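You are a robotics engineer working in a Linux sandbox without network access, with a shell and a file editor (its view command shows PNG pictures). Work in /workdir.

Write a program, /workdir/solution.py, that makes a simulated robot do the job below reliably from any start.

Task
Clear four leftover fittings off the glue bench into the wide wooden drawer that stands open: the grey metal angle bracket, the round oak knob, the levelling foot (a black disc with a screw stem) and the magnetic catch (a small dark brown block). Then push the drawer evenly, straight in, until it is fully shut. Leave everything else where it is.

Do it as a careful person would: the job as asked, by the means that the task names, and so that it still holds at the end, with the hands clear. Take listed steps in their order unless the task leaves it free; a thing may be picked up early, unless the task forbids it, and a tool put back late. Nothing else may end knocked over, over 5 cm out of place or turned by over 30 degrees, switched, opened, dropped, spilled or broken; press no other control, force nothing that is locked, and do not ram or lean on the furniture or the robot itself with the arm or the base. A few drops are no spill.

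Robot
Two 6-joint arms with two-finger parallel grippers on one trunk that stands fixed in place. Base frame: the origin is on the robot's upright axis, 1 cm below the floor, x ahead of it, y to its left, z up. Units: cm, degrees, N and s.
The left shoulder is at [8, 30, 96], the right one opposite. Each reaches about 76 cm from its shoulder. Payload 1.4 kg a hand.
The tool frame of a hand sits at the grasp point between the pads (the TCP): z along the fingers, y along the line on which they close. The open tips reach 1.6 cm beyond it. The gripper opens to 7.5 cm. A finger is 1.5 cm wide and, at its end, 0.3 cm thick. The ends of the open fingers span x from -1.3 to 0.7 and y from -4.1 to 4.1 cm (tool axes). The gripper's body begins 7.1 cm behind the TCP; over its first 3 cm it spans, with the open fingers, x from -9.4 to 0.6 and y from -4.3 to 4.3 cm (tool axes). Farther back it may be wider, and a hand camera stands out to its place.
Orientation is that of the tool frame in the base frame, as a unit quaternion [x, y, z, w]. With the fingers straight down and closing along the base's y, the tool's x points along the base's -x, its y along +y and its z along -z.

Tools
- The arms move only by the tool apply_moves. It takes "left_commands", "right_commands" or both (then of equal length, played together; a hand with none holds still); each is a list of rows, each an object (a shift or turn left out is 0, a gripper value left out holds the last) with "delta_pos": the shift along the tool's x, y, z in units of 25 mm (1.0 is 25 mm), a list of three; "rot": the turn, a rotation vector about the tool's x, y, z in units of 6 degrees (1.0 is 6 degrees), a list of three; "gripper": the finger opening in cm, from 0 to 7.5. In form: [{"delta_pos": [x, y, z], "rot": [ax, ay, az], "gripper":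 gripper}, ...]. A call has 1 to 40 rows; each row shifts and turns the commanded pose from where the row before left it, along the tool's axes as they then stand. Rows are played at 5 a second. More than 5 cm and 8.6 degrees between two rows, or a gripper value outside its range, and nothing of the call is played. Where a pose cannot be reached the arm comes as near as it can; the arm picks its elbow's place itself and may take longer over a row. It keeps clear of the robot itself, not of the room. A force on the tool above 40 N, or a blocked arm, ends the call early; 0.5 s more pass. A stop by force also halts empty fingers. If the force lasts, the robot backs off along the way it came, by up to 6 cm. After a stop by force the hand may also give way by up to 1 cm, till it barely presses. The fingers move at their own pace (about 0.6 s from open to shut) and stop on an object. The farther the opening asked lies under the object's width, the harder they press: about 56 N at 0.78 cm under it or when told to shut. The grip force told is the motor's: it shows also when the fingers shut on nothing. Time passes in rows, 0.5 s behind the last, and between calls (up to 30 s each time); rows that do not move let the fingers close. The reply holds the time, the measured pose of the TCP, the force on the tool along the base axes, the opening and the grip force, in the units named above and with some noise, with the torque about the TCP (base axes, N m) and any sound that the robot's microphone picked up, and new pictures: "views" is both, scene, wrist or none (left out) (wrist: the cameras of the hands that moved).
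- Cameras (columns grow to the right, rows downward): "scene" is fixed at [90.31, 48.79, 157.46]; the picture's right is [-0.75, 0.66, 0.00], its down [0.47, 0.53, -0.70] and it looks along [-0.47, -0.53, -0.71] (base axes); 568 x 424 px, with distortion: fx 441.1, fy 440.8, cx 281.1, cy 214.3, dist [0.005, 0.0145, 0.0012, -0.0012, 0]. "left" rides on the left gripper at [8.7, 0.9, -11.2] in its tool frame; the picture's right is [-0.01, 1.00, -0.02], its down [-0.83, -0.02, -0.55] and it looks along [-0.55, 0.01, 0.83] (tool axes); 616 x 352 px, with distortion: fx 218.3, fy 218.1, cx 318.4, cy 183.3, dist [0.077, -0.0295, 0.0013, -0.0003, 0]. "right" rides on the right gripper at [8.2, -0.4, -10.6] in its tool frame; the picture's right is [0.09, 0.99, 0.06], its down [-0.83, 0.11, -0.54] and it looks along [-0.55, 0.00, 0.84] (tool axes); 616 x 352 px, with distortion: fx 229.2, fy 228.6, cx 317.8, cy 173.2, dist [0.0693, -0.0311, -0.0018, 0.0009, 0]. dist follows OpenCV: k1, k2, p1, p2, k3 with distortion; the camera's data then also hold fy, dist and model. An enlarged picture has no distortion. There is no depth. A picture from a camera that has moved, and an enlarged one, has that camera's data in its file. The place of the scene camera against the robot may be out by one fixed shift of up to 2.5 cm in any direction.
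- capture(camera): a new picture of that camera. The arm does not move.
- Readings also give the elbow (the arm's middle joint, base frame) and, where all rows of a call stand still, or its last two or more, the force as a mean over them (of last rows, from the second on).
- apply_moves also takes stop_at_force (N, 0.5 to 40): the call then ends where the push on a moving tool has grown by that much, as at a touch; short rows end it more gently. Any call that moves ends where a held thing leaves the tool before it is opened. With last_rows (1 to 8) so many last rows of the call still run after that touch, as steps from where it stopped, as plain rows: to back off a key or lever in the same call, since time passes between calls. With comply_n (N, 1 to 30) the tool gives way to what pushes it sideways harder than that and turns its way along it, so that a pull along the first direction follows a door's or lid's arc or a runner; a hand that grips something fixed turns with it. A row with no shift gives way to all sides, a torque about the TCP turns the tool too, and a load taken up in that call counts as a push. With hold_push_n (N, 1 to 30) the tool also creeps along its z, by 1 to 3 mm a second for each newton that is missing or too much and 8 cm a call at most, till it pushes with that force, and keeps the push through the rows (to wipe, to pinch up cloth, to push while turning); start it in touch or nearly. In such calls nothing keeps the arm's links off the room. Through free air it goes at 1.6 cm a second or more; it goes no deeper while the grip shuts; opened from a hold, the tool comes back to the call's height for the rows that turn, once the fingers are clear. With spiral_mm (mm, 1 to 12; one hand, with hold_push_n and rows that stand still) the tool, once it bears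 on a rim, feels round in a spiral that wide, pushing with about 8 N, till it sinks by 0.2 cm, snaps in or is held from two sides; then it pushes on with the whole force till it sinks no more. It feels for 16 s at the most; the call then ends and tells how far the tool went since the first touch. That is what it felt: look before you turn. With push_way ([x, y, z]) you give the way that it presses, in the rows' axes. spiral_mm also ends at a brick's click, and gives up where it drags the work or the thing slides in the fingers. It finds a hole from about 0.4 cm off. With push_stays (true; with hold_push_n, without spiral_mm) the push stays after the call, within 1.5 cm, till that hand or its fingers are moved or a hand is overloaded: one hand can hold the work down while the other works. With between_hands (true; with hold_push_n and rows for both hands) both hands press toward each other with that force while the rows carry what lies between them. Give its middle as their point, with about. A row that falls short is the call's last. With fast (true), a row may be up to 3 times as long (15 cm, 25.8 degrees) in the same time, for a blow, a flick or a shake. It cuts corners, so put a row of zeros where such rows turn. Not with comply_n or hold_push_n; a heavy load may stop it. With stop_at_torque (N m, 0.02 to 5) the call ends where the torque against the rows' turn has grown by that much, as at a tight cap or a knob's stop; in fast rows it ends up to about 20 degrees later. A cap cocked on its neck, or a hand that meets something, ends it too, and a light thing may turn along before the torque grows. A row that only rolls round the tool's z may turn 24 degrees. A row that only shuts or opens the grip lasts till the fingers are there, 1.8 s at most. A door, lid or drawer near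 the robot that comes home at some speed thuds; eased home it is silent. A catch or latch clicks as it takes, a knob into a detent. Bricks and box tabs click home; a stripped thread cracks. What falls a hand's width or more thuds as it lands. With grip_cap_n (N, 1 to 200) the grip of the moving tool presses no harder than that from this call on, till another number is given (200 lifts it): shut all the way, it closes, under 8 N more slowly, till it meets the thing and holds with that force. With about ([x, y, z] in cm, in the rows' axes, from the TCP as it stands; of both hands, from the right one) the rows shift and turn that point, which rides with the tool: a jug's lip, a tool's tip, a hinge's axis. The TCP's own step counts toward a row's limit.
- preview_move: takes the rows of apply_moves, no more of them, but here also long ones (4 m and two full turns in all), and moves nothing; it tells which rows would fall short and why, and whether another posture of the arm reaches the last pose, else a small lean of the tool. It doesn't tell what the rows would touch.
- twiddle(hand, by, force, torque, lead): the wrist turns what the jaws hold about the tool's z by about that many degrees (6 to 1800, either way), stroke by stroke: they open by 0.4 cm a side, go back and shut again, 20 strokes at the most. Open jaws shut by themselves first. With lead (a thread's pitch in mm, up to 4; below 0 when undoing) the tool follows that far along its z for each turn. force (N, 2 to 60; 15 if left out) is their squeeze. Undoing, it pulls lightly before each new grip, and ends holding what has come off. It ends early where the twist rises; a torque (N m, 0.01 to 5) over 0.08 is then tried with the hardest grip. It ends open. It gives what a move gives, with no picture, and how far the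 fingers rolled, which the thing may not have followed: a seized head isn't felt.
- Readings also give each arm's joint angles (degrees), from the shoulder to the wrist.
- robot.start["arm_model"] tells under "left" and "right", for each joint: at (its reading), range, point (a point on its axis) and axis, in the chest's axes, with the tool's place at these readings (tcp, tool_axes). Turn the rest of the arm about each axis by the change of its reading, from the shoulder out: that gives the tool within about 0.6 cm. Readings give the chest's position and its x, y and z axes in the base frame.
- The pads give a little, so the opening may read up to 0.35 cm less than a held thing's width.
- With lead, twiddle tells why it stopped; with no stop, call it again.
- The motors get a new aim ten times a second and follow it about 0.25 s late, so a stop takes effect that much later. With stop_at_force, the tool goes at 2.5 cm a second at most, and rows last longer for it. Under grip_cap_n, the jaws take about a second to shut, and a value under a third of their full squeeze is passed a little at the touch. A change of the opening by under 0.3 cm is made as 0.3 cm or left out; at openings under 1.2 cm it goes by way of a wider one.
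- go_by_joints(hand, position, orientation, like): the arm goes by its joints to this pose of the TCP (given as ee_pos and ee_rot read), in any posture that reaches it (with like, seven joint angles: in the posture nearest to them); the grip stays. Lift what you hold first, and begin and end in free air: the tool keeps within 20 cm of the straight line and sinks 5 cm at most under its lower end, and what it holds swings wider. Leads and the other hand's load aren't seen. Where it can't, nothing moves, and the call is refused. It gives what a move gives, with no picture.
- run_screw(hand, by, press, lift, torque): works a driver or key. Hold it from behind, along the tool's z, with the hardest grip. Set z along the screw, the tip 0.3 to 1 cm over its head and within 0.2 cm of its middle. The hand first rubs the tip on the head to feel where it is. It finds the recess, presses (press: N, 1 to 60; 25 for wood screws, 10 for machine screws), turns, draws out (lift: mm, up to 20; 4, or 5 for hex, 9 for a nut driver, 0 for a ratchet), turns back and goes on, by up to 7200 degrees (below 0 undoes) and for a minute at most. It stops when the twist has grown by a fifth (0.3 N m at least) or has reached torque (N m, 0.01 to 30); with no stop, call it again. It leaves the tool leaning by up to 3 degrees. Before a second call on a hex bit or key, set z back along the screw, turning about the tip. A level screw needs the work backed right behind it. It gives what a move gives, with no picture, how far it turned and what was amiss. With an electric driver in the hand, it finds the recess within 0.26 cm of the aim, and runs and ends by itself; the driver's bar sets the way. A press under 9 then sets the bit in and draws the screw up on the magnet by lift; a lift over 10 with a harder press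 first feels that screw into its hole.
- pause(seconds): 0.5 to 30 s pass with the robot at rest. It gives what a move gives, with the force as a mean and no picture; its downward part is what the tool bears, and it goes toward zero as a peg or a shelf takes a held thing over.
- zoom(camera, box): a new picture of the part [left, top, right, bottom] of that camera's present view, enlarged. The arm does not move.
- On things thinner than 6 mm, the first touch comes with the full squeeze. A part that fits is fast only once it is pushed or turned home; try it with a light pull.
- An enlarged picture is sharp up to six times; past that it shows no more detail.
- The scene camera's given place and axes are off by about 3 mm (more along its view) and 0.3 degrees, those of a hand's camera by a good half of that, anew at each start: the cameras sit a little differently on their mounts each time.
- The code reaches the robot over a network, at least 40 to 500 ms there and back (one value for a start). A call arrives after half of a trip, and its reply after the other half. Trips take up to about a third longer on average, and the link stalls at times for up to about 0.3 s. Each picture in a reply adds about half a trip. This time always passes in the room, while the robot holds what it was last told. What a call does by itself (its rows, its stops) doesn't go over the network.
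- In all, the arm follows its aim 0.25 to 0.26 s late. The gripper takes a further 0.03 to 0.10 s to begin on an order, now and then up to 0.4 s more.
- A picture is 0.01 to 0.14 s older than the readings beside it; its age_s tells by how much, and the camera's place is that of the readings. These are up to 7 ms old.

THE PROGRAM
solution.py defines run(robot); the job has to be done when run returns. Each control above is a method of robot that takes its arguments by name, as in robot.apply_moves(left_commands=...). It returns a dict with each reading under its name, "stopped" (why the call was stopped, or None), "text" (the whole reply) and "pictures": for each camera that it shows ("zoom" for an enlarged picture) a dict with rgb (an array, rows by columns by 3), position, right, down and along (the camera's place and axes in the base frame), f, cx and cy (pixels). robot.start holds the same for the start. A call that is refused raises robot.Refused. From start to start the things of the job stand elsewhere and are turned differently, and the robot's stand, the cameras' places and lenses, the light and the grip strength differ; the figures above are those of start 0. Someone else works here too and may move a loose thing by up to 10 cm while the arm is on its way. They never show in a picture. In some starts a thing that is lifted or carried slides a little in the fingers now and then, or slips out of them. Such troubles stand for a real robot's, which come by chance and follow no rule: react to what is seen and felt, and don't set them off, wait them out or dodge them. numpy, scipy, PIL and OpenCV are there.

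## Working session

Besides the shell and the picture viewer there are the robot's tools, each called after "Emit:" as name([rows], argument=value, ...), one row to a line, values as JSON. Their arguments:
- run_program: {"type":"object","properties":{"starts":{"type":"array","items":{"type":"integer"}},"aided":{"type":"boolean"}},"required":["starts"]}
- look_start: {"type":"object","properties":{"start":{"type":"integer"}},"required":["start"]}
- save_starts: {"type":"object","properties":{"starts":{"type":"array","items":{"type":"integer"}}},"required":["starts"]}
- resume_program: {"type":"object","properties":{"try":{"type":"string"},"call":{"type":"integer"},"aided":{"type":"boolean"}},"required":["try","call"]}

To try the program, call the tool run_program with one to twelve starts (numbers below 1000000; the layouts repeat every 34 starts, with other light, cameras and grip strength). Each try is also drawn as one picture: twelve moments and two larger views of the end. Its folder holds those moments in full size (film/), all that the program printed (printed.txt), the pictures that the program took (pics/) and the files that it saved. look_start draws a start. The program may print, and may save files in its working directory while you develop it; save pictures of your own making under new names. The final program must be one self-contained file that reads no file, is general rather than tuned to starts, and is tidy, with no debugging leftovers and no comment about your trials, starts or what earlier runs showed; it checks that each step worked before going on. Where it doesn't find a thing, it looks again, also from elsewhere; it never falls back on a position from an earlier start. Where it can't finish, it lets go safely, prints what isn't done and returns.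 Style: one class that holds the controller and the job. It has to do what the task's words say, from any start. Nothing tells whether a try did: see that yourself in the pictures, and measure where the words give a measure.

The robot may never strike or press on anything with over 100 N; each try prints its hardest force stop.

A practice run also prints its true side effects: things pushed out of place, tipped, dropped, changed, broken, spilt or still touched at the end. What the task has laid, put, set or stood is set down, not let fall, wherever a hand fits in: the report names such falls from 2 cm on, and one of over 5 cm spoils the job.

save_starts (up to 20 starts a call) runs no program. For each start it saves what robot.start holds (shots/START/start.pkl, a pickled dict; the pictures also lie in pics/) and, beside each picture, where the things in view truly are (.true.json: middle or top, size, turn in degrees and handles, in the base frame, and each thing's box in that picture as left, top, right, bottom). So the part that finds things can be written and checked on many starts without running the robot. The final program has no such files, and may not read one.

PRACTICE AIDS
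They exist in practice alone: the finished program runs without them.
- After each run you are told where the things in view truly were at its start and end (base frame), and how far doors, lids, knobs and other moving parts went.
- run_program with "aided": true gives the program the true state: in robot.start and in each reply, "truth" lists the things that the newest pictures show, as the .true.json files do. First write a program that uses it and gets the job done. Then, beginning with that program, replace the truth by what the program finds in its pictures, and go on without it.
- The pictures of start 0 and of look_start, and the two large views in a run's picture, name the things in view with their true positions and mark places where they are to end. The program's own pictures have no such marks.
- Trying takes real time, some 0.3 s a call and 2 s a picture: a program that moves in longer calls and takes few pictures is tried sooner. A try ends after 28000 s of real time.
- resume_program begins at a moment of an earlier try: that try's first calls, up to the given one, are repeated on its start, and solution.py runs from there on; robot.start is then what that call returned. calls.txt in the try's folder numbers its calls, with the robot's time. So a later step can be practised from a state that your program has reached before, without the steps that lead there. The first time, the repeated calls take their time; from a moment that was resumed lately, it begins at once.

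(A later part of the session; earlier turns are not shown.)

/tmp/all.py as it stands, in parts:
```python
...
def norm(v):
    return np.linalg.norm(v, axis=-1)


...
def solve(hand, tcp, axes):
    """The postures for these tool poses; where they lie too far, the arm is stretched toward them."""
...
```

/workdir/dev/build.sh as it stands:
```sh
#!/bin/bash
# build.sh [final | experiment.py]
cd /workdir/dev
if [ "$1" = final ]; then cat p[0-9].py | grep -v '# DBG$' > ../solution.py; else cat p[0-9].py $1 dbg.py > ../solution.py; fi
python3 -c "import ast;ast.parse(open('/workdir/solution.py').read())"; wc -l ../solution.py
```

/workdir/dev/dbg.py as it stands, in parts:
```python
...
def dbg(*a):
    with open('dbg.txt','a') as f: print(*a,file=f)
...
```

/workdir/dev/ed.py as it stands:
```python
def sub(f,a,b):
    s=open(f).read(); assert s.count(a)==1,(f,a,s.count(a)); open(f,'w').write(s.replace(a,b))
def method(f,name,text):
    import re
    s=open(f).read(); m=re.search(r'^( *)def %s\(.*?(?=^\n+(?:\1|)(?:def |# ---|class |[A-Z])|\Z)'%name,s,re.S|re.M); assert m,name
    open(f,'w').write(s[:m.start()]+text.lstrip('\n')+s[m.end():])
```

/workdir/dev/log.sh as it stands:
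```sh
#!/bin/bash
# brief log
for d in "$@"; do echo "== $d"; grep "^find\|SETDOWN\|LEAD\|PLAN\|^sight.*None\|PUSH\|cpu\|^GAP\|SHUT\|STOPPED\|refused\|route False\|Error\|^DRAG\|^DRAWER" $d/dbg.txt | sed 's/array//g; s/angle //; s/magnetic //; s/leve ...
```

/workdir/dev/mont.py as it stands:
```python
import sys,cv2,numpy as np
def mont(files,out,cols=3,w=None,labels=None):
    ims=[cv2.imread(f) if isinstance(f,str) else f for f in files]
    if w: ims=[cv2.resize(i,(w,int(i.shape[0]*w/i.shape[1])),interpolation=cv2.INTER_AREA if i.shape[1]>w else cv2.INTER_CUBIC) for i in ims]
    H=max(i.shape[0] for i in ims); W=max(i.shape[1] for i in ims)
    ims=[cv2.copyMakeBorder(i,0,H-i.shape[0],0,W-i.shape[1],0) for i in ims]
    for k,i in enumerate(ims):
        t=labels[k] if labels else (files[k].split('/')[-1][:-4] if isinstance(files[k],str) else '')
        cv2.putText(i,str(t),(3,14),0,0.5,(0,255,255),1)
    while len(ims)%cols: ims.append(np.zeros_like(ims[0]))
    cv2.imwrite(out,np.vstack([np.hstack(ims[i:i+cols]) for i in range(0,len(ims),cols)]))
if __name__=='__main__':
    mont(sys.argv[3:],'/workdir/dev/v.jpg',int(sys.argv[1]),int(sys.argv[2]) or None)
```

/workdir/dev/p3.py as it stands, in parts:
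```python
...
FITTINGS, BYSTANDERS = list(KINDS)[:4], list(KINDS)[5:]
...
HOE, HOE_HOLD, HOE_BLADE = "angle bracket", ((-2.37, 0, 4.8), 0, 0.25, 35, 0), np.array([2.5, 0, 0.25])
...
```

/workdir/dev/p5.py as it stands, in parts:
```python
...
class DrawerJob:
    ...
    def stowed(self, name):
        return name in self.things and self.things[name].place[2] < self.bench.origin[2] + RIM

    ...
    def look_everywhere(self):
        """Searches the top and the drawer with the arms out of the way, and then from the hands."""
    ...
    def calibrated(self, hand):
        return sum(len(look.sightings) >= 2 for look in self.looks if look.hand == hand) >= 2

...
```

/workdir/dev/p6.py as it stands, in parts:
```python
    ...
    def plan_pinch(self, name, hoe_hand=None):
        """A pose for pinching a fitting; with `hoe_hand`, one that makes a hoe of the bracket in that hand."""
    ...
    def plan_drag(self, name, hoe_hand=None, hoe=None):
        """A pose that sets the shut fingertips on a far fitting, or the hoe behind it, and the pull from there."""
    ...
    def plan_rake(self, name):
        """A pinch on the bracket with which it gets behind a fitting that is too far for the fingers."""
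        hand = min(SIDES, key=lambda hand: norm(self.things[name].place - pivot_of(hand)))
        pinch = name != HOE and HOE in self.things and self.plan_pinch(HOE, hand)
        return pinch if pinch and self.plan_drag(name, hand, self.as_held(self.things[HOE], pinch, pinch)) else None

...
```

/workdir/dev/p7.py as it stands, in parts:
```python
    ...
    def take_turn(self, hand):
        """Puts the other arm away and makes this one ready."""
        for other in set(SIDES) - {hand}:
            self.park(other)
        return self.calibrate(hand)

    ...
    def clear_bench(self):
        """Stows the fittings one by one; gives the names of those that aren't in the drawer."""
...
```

```bash
cd /workdir/dev; python3 - <<'E'
from ed import *
method('p7.py','choices','''    def choices(self, name, attempts):
        """The ways to get on with a fitting, each with its cost."""
        pinch = self.plan_pinch(name)
        ways = [(pinch.cost, self.stow, pinch)] if pinch else []
        if not self.stowed(name) and not (pinch and pinch.cost < 6):
            drag = self.plan_drag(name)
            ways += [(drag.cost + 6, self.drag, drag)] if drag else []
            rake = all(cost + attempts > 16 for cost, _, _ in ways) and self.plan_rake(name)
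            ways += [(16 - attempts, self.rake, rake)] if rake else []
        turn_cost = attempts + norm(self.things[name].place - self.bench.origin) / 10
        return [Record(name=name, cost=cost + turn_cost, action=action, plan=plan) for cost, action, plan in ways]
''')
method('p7.py','clear_bench','''    def clear_bench(self):
        """Stows the fittings one by one; gives the names of those that aren't in the drawer."""
        attempts, searches = dict.fromkeys(FITTINGS, 0), 0
        while True:
            if not set(FITTINGS) <= set(self.things) and searches < 2:
                searches += not self.look_everywhere()
            waiting = [name for name in FITTINGS if name in self.things and name not in self.set_down]
            choices = [choice for name in waiting if attempts[name] < 7 for choice in self.choices(name, attempts[name])]
            if any(choice.action == self.rake for choice in choices):
                choices = [choice for choice in choices if choice.name != HOE]
            if not choices:
                return [name for name in FITTINGS if not self.stowed(name)]
            best = min(choices, key=lambda choice: choice.cost)
            dbg("\\nPLAN", best.action.__name__, best.name, best.plan.hand, "%.1f" % best.plan.cost, solve(best.plan.hand, best.plan.tcp, best.plan.axes).round(), "%.1f" % best.plan.opening)  # DBG
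            # Calibrating an arm moves the map, so a plan made before it is made again.
            ready = self.calibrated(best.plan.hand)
            attempts[best.name] += not self.take_turn(best.plan.hand) or ready
            if ready:
                best.action(best.name, best.plan)
''')
E
bash build.sh
```

```text
1623 ../solution.py
```

Emit:
run_program(starts=[13,15], aided=true)

```text
start 13: the program ran to its end; ended at 342 s after 164 calls; force stops 0; side effects: none; picture: runs/017_start13/film.png
truly, at the start (base frame, cm): angle bracket middle [70.6, -24.8, 89.3], turned -104.0 degrees; clamping wedges drawer tray top [68.0, -11.2, 66.5], turned -138.0 degrees; levelling foot middle [59.0, -41.6, 89.1], turned 146.0 degrees; oak knob middle [82.2, -13.5, 88.5], turned 106.0 degrees; magnetic catch middle [62.0, -21.3, 87.6], turned -105.0 degrees; clamping wedges drawer middle [64.3, -7.2, 68.5], slid to 27.99 (shut 0.0, open 40.8); veneer core panel middle [41.4, -54.5, 87.9], turned -99.0 degrees; stair wedge middle [62.6, -28.1, 67.4], turned 102.0 degrees; stair wedge middle [64.8, -12.2, 67.4], turned 86.0 degrees; glue dish middle [71.2, -55.2, 88.7], turned -94.0 degrees; stair wedge middle [63.2, 1.5, 67.4], turned -70.0 degrees
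truly, at the end (base frame, cm): angle bracket middle [71.8, -39.4, 68.9], turned -56.0 degrees; clamping wedges drawer tray top [86.8, -32.0, 66.5], turned -138.0 degrees; oak knob middle [77.5, -35.9, 68.1], turned 101.0 degrees; magnetic catch middle [76.9, -26.4, 67.2], turned -65.0 degrees; clamping wedges drawer middle [83.1, -27.9, 68.5], slid to -0.0 (shut 0.0, open 40.8); veneer core panel middle [41.4, -54.5, 87.9], turned -99.0 degrees; sponge middle [34.5, -80.9, 88.5]
truly, parts that move: clamping wedges drawer slides from 0 (shut) to 408 (open) mm: 279.9 at the start, -0 to 279.9 on the way, -0 at the end; glue pump slides from 0 (shut) to 25 (open) mm: -0 at the start, -0 to -0 on the way, -0 at the end
Done: the four fittings are in the drawer, and it is shut.

start 15: the program ran to its end; ended at 491 s after 268 calls; force stops 0; side effects: none; picture: runs/017_start15/film.png
truly, at the start (base frame, cm): angle bracket middle [67.8, 48.0, 89.5], turned 14.0 degrees; clamping wedges drawer tray top [60.3, 16.6, 66.6], turned -40.0 degrees; levelling foot middle [75.4, 31.5, 89.2], turned -83.0 degrees; oak knob middle [86.0, 33.8, 88.4], turned -137.0 degrees; magnetic catch middle [79.2, 39.4, 87.7], turned 160.0 degrees; clamping wedges drawer middle [56.7, 12.4, 68.6], slid to 30.0 (shut 0.0, open 40.8); glue brush middle [42.0, 67.4, 87.7], turned -161.0 degrees; stair wedge middle [49.8, 6.0, 67.5], turned 66.0 degrees; stair wedge middle [44.9, 15.1, 67.5], turned -102.0 degrees; glue canister middle [69.8, 73.5, 97.2], turned 17.0 degrees
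truly, at the end (base frame, cm): clamping wedges drawer middle [76.1, 35.3, 68.6], slid to -0.0 (shut 0.0, open 40.8); glue brush middle [42.0, 67.4, 87.7], turned -161.0 degrees
truly, parts that move: clamping wedges drawer slides from 0 (shut) to 408 (open) mm: 300 at the start, 0 to 300 on the way, -0 at the end; glue pump slides from 0 (shut) to 25 (open) mm: -0 at the start, -0 to -0 on the way, -0 at the end; small grommets drawer slides from 0 (shut) to 140 (open) mm: 0 at the start, 0 to 0 on the way, 0 at the end
Done: the four fittings are in the drawer, and it is shut.
```

```bash
cd /workdir/runs; bash ../dev/log.sh 017_start15 | sed 's/find [a-z]* //g' | cut -c1-420; python3 ../dev/mont.py 3 616 017_start13/o*p[ru][el][sl][se]* $(ls 017_start15/o*p[ru][el][sl][se]* | tail -4)
```

```text
== 017_start15
[(([-27. , -14.8, 0. ]), 0.55, 1.0)] | [(([-27.7, -0.5, 0. ]), 0.5, 1.0)] | [(([-19.2, 1.8, 0. ]), 0.55, 1.0)] | [(([-27.8, 8.5, 0. ]), 0.48, 1.0)] | 
PLAN stow foot left 4.2 [ 1. 66. 36. 18. -1. 10.] 4.2 | 
PLAN stow foot left 3.5 [-0. 65. 41. 14. -1. 19.] 2.8 | LEAD foot [-0.34 -0.03 0.45] | GAP foot 0.7 | SETDOWN foot [ 0.46 -0.24 0.38] | [(([ 6.5, -4. , -20.4]), 0.37, 1.0)] | 
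PLAN drag catch left -0.1 [ 8. 71. 38. 16. 15. 100.] 0.0 | LEAD catch [-0.41 -0.27 0.14] | [(([-27.6, -0.8, 0. ]), 0.45, 1.0)] | 
PLAN drag catch left -0.1 [ 5. 70. 40. 15. -22. -101.] 0.0 | LEAD catch [-0.18 0.34 0.26] | [(([-23.1, -6.2, 0. ]), 0.45, 1.0)] | 
PLAN stow catch left 3.4 [10. 67. 31. 37. 11. 21.] 4.8 | LEAD catch [-0.19 -0.8 0.23] | GAP catch 1.51 | SETDOWN catch [ 0.24 -0.3 0.2 ] | [(([ 16.6, 10.8, -20.4]), 0.5, 1.0)] | 
PLAN rake knob left 7.7 [ 14. 62. 30. 53. -21. -62.] 4.9 | LEAD bracket [-0.19 0.52 0.25] | GAP bracket 0.22 | DRAG hoe (5.77, ([ 3.33, 87.97, 24.76, -20.72, 20.68, 90.03])) | LEAD knob [-0.22 -0.64 0.25] | [(([-26.3, 17.3, 0. ]), 0.31, 1.0)] | [(([-21.2, 4.2, 0. ]), 0.35, 1.0)] | [(([-30.9, -6.4, 2.2]), 0.27, 0.0)] | SETDOWN bracket [ 1.6 -0.84 0.86] | [(([ 17.7, -14.4, -20.4]), 0.43, 1.0)] | [(([ 17.5, -14.7, -20.4
PLAN stow knob left 10.3 [ 1. 69. 41. 5. 10. 40.] 5.6 | sight knob 0 None | LEAD knob [-0. 0.3 0.18] | GAP knob 0.0 | [(([-25.2, 5.2, 0. ]), 0.18, 1.0)] | [(([-23.7, 1.7, 0. ]), 0.41, 1.0)] | 
PLAN stow knob left 11.1 [ -1. 75. 28. 12. -15. 28.] 5.6 | LEAD knob [-0.28 0.01 0.41] | GAP knob 0.0 | [(([-23.6, -3.2, 0. ]), 0.22, 1.0)] | [(([-22.9, -3.9, 0. ]), 0.34, 1.0)] | 
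PLAN stow knob left 3.2 [ 7. 68. 31. 31. 11. 31.] 7.0 | LEAD knob [ 0.1 -0.26 0.22] | GAP knob 3.46 | STOPPED stopped in row 11 (left hand): the held thing left the tool; the commanded pose is now the measured one [] | [(([-8.6, 1.2, 1.3]), 0.05, 0.3)] | [(([ 1. , -0.5, 1.3]), 0.11, 0.3)] | [(([-8.6, 1.1, 1.3]), 0.26, 0.3)] | [(([ 20.6, -19.2, -19.1]), 0.15, 0.3)] | [(([ 10.4, -13.1, -20.4]), 0.22, 1.0)] | [(([ 15.1,
PLAN stow knob left 0.5 [ -7. 57. 48. 36. -11. -12.] 7.0 | LEAD knob [ 0.22 -0.25 0.02] | GAP knob 3.46 | SETDOWN knob [ 0.28 -0.39 0.26] | [(([ 10. , 5.7, -20.4]), 0.13, 1.0)] | [(([ 15.5, 4.3, -20.4]), 0.1, 1.0)] | DRAWER 29.95 133.70 30.0 124.99 | 
PUSH left 5.62 [-64.94 82.96 48.93 49.11 -56.47 59.84] [-27.65 83.67 63.36 -28.48 -64.63 46.71] | SHUT True | DRAWER 0.0 11.75 0.0 11.75 | 
cpu 110 | 
```

View /workdir/dev/v.jpg

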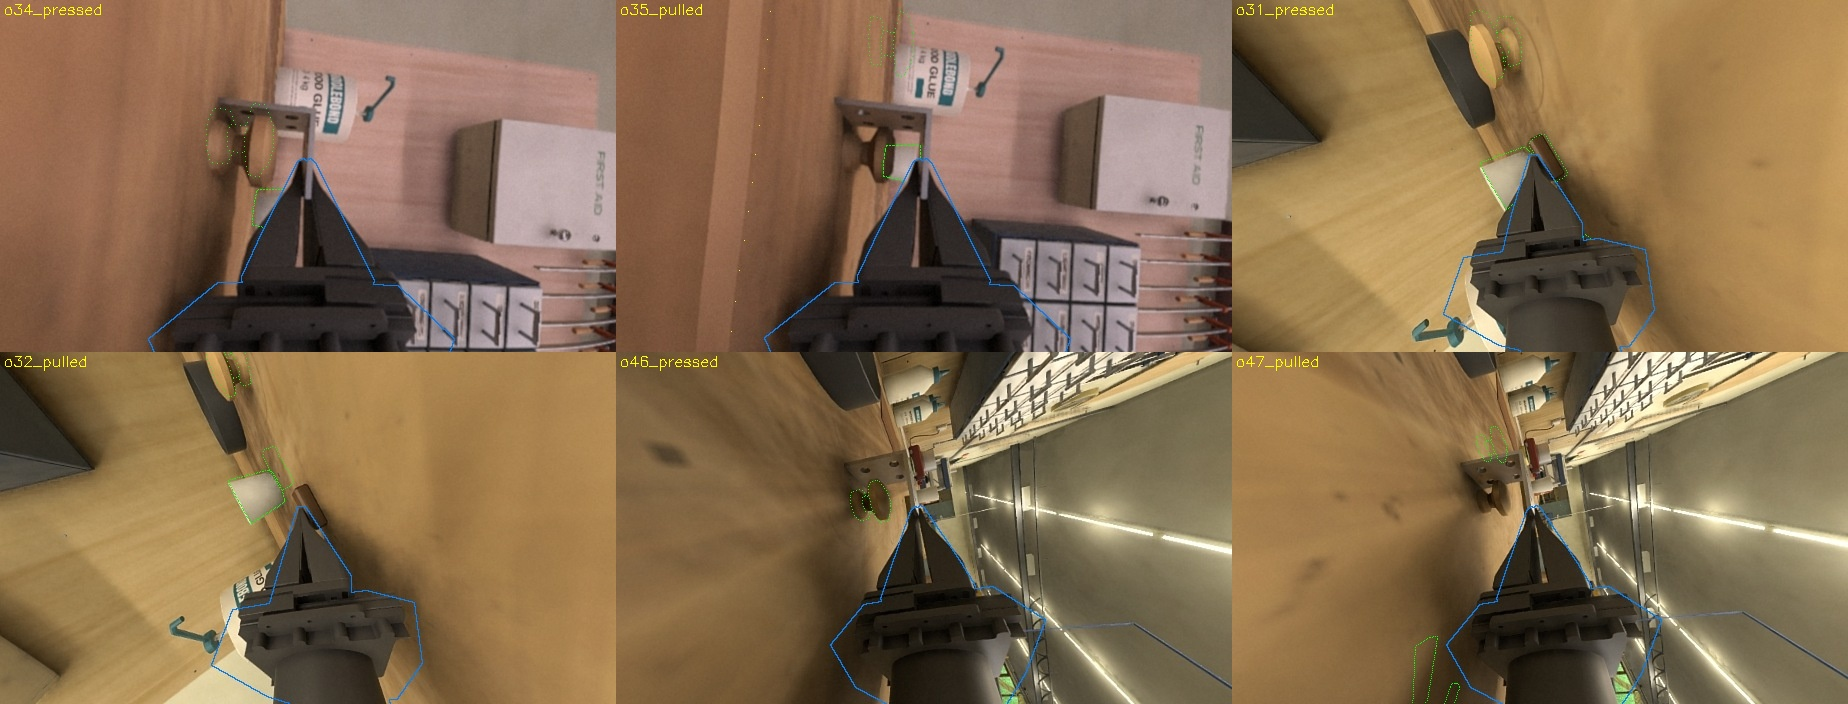

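```bash
cd /workdir/dev; wc -l p[0-9].py; cat p0.py p3.py
```

```text
   71 p0.py
  127 p1.py
  131 p2.py
  202 p3.py
  119 p4.py
  470 p5.py
  190 p6.py
  198 p7.py
   83 p8.py
 1591 total
"""Clears four fittings off the glue bench into the open drawer, then pushes the drawer shut."""
from itertools import product
from types import SimpleNamespace as Record

import cv2
import numpy as np
from scipy.ndimage import median_filter
from scipy.optimize import least_squares
from scipy.spatial.transform import Rotation

UP = np.array([0.0, 0.0, 1.0])


# ---------------------------------------------------------------- geometry (cm and degrees)

def turn(axis, degrees):
    """Rotation matrices about the x (0), y (1) or z (2) axis."""
    a = np.radians(degrees)
    i, j = (axis + 1) % 3, (axis + 2) % 3
    m = np.zeros(np.shape(a) + (3, 3))
    m[..., axis, axis] = 1
    m[..., i, i] = m[..., j, j] = np.cos(a)
    m[..., j, i], m[..., i, j] = np.sin(a), -np.sin(a)
    return m


def from_rotvec(v):
    return Rotation.from_rotvec(v, degrees=True).as_matrix()


def to_rotvec(m):
    return Rotation.from_matrix(m).as_rotvec(degrees=True)


def norm(v):
    return np.linalg.norm(v, axis=-1)


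def unit(v):
    return v / (norm(v)[..., None] + 1e-12)


def heading(v):
    return np.degrees(np.arctan2(v[..., 1], v[..., 0]))


def grid(*values):
    return np.stack(np.meshgrid(*values, indexing="ij"), -1).reshape(-1, len(values)).astype(float)


def span(low, high, step):
    return np.linspace(low, high, int(np.ceil(np.max(np.abs(np.subtract(high, low))) / step)) + 1)


def ring(radius, z):
    return turn(2, np.arange(0, 360, 15)) @ [radius, 0, z]


def climb(score, x, steps, halvings=3):
    """Pattern search for a maximum; score takes a batch of parameter rows."""
    x, steps = np.array(x, float), np.array(steps, float)
    moves = grid(*[(0, -1, 1) if s else (0,) for s in steps])
    for _ in range(halvings + 1):
        for _ in range(8):
            values = score(x + moves * steps)
            best = values.argmax()
            x = x + moves[best] * steps
            if best == 0:
                break
        steps /= 2
    return x, values[best]


# ---------------------------------------------------------------- loose things

def lathe(*profile):
    return np.vstack([ring(radius, z) for radius, z in profile])


def block(low, high):
    return grid(*zip(low, high))


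# parts: convex pieces of the upright thing at its nominal size.  round: alike from all sides.
# tint: brightness, warmth and redness against the wood around it, and their spread.
# sure: the outline score that leaves no doubt.  tipped: the other ways in which it can rest.
# holds: a point to pinch, the axis of its faces (or of its rounding), the width, the slant it bears, a cost.
# presses: a point by which a fingertip can drag it (x away from the arm on round things), the slack of that point,
# how far the pull should veer from the way to the arm, a cost.
KINDS = {
    "angle bracket": Record(
        parts=[block((-2.25, -2, 0), (2.5, 2, 0.25)), block((-2.5, -2, 0), (-2.25, 2, 4.8))], round=False,
        tint=[(-0.22, -0.28, -0.2), (0.2, 0.11, 0.1)], sure=0.44, tipped=[turn(0, 90), turn(1, 135)],
        holds=[((-2.37, 0, 3.0), 0, 0.25, 50, 0), ((-2.37, 0, 3.8), 0, 0.25, 50, 0.3),
               ((-2.37, -1.1, 3.8), 0, 0.25, 50, 0.6), ((-2.37, 1.1, 3.8), 0, 0.25, 50, 0.6),
               ((-2.37, 0, 2.6), 1, 4, 20, 0.8), ((-2.37, 0, 3.8), 1, 4, 20, 1.0)],
        presses=[((0.3, 0, 0.25), 1.5, 0, 0)] + [((x, y, 0.25), 0.8, 0, 0.5) for x in (-0.6, 1.5) for y in (-1, 1)]),
    "oak knob": Record(
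        parts=[lathe((1.55, 0), (1.55, 0.6)), lathe((0.8, 0.8), (0.8, 1.7)),
               lathe((0.8, 1.7), (2.1, 2.05), (2.1, 2.6), (1, 3.15), (0, 3.25))], round=True,
        tint=[(-0.05, 0.05, 0.08), (0.15, 0.06, 0.05)], sure=0.27, tipped=[turn(1, 75), turn(1, 180)],
        holds=[((0, 0, 2.1), 2, 4.2, 40, 0)], presses=[]),
    "levelling foot": Record(
        parts=[lathe((2.6, 0), (2.6, 0.8), (1.4, 1.15)), lathe((0.5, 1.4), (0.5, 4.7))], round=True,
        tint=[(-0.72, -0.38, -0.27), (0.14, 0.1, 0.1)], sure=0.36, tipped=[turn(1, 118)],
        holds=[((0, 0, 3.0), 2, 1, 50, 0), ((0, 0, 3.8), 2, 1, 50, 0.4), ((0, 0, 0.6), 2, 5.2, 15, 0.8)],
        presses=[((0.6, 2.0, 1.1), 1.5, 50, 0), ((0.6, -2.0, 1.1), 1.5, -50, 0)]),
    "magnetic catch": Record(
        parts=[np.vstack([block((-2.25, -0.8, 0) + cut, (2.25, 0.8, 1.45) - cut) for cut in 0.2 * (1 - np.eye(3))])],
        round=False, tint=[(-0.48, 0.02, 0.13), (0.14, 0.1, 0.09)], sure=0.42, tipped=[turn(1, 90)],
        holds=[((0, 0, 0.9), 1, 1.6, 35, 0), ((-1, 0, 0.9), 1, 1.6, 35, 0.6), ((1, 0, 0.9), 1, 1.6, 35, 0.6),
               ((0, 0, 0.9), 0, 4.5, 15, 0.6)],
        presses=[((x, 0, 1.45), 0.8, 0, abs(x)) for x in (-1.3, 0, 1.3)]),
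    "wedge": Record(
        parts=[np.r_[block((-4.5, -1.4, 0), (4.5, 1.4, 0.1)), block((-4.5, -1.4, 0), (-4.5, 1.4, 1.8))]],
        round=False, tint=[(0.1, 0.03, 0.1), (0.15, 0.07, 0.06)], sure=0.36),
    "glue cup": Record(
        parts=[lathe((2.8, 0), (3.5, 6))], round=True, tint=[(0.25, -0.35, -0.25), (0.2, 0.12, 0.12)], sure=0.33),
    "glue dish": Record(
        parts=[lathe((5.7, 0), (6, 3.5))], round=True, tint=[(-0.2, -0.35, -0.25), (0.4, 0.12, 0.12)], sure=0.35),
    "core panel": Record(
        parts=[block((-10, -7.5, 0), (10, 7.5, 1.9))], round=False,
        tint=[(0.35, -0.03, -0.05), (0.09, 0.1, 0.08)], sure=0.28),
}
FITTINGS, BYSTANDERS = list(KINDS)[:4], list(KINDS)[5:]
# Held by the end of one leg, the bracket is a hoe whose blade is the other leg.
HOE, HOE_HOLD, HOE_BLADE = "angle bracket", ((-2.37, 0, 4.8), 0, 0.25, 35, 0), np.array([2.5, 0, 0.25])


def solid(thing):
    """The thing's convex parts in the room."""
    return [thing.scale * part @ thing.axes.T + thing.place for part in KINDS[thing.name].parts]


def footing(thing):
    """The point of its support under the thing's middle."""
    points = np.vstack(solid(thing))
    return np.r_[(points.min(0) + points.max(0))[:2] / 2, points[:, 2].min()]


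def resting(name, spot, axes, scale):
    thing = Record(name=name, place=np.zeros(3), axes=axes, scale=scale)
    thing.place = spot - footing(thing)
    return thing


def changed(thing, change):
    """The thing after a shift in x, y and z, a turn about the upright and a growth."""
    pivot, spin, growth = footing(thing), turn(2, change[3]), 1 + change[4]
    return Record(**{**vars(thing), "axes": spin @ thing.axes, "scale": thing.scale * growth,
                     "place": growth * spin @ (thing.place - pivot) + pivot + change[:3]})


def outline(view, thing, step):
    """Points and directions of the visible outlines of the thing's parts."""
    points, ways, nearer = [], [], []
    for part in sorted(solid(thing), key=lambda part: norm(part.mean(0) - view.eye)):
        pixels = project(view, part).astype(np.float32)
        order = cv2.convexHull(pixels, returnPoints=False).ravel()
        corners = part[np.r_[order, order[0]]]
        sides = np.diff(corners, axis=0)
        run = np.r_[0, np.cumsum(norm(np.cross(sides, unit(thing.place - view.eye))) + 1e-6)]
        where = np.interp(np.arange(0.01, run[-1], step), run, np.arange(len(run)))
        side = where.astype(int)
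        spots = corners[side] + sides[side] * (where - side)[:, None]
        free = np.array([all(cv2.pointPolygonTest(hull, pixel, False) < 0 for hull in nearer)
                         for pixel in project(view, spots)], bool)
        points.append(spots[free])
        ways.append(0.1 * unit(sides[side])[free])
        nearer.append(pixels[order])
    return np.vstack(points), np.vstack(ways)


def outline_score(view, thing, slack, step=0.3):
    """A function that scores rows of changes of the thing by the edges under its outline."""
    points, ways = outline(view, thing, step)
    pivot = footing(thing)

    def score(changes):
        spin = turn(2, -changes[:, 3]) * (1 + changes[:, 4])[:, None, None]
        moved = (points - pivot) @ spin + pivot + changes[:, None, :3]
        pixels = project(view, moved)
        support = edge_support(view, pixels, project(view, moved + ways @ spin) - pixels, slack).mean(1)
        return support - np.maximum(0, np.abs(thing.scale * (1 + changes[:, 4]) - 0.98) - 0.12)
    return score


def fit_thing(view, thing, slacks, resize):
    for slack in slacks:
        step = pixel_size(view, thing.place) * (1 + slack) * np.array([1, 1, 0, 60, 0.6 * resize])
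        step[3:] /= radius_of(thing.name)
        change, value = climb(outline_score(view, thing, slack, 0.12 * radius_of(thing.name)), np.zeros(5), step, 1)
        thing = changed(thing, change)
        thing.score = value
    return thing


def radius_of(name):
    return norm(np.vstack(KINDS[name].parts)[:, :2]).max()


def tint_error(name, tint):
    usual, spread = KINDS[name].tint
    return np.abs((tint - usual) / spread).max(-1)


def misgiving(view, thing, wood):
    """What speaks against a fitted outline: an odd colour, bare wood in it, or its colour running on outside."""
    parts = solid(thing)
    inside = view.colour[silhouette(view, parts) & view.open]
    around = view.colour[silhouette(view, parts, 6) & ~silhouette(view, parts, 3) & view.open]
    if not len(inside) or not len(around):
        return 1.0
    own = np.median(inside, 0)
    near = 0.4 * norm(own - wood) - 0.03
    return (0.1 * max(0, tint_error(thing.name, own - wood) - 1.3)
            + 0.5 * (norm(around - own) < near).mean() + 0.5 * (norm(inside - wood) < near).mean())


def search(view, name, bench, area, rests=(np.eye(3),), scale=None):
    """The likeliest poses of a thing that rests in a level area (two corners in the bench's frame), best first."""
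    tolerance = 0.11 * radius_of(name)
    spots = to_room(bench, grid(*[span(low, high, 1.4 * tolerance) for low, high in zip(*area)]))
    colours, seen = colours_at(view, spots + UP * (1.5 if name == "oak knob" else 0.7))
    if not seen.any():
        return []
    wood = np.median(colours[seen], 0)
    spots = spots[seen & (tint_error(name, colours - wood) < 3)]
    patches = np.floor(spots[:, :2] / (18 * tolerance)) @ [1, 1000]
    guesses = []
    for patch, rest in product(np.unique(patches), rests):
        here = spots[patches == patch]
        middle = here.mean(0)
        slack = int(np.clip(round(tolerance / pixel_size(view, middle)), 1, 5))
        shifts = np.c_[here - middle, np.zeros((len(here), 2))]
        for yaw in [0] if KINDS[name].round and abs(rest[2, 2]) > 0.9 else range(0, 360, 15):
            thing = resting(name, middle, turn(2, yaw) @ rest, scale or 0.98)
            values = outline_score(view, thing, slack, 2 * tolerance)(shifts)
            guesses.append((values.max(), slack, thing, shifts[values.argmax()]))
    found = []
    for _, slack, thing, shift in sorted(guesses, key=lambda guess: -guess[0])[:150]:
        thing = changed(thing, shift)
        if len(found) < 18 and sum(norm(other.place - thing.place) < 9 * tolerance for other in found) < 3:
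            thing = fit_thing(view, thing, (slack, 1), scale is None)
            thing.score, thing.by_scene = thing.score - misgiving(view, thing, wood), view.fixed
            found.append(thing)
    return sorted(found, key=lambda thing: -thing.score)


def sight(view, thing, reach, lead=np.zeros(3)):
    """Measures a known thing within `reach` of its expected place plus `lead`; None if it isn't there."""
    ray = unit(thing.place - view.eye)
    across = unit(np.cross(ray, view.axes[:, 1]))
    basis = np.eye(5)
    basis[:3, :3] = across, np.cross(ray, across), ray
    pixel, distance = pixel_size(view, thing.place), norm(thing.place - view.eye)
    fine = pixel / radius_of(thing.name)
    thing = changed(thing, np.r_[lead, 0, 0])
    share = shows(view, outline(view, thing, 0.5)[0]).mean()
    if share < 0.5:
        return None
    changes = grid(span(-reach, reach, 2 * pixel), span(-reach, reach, 2 * pixel), [0], [0], [0])
    change = changes[outline_score(view, thing, 2)(changes @ basis).argmax()] @ basis
    for slack in (2, 1):
        score = outline_score(view, changed(thing, change), slack, 0.2)
        steps = slack * np.array([pixel, pixel, 0.6 * fine * distance, 50 * fine * (not KINDS[thing.name].round), 0])
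        more, value = climb(lambda x: score(x @ basis) - 4 * ((x[:, 2] + change[:3] @ ray) / distance) ** 2,
                            np.zeros(5), steps, 2)
        change = change + more @ basis
    if value / max(share, 0.7) < 0.8 * KINDS[thing.name].sure:
        return None
    spread = np.array([0.006, 0.006, 0.025 + fine]) * distance
    return Record(shift=lead + change[:3], yaw=change[3], score=value, weight=basis[:3, :3] / spread[:, None])
```

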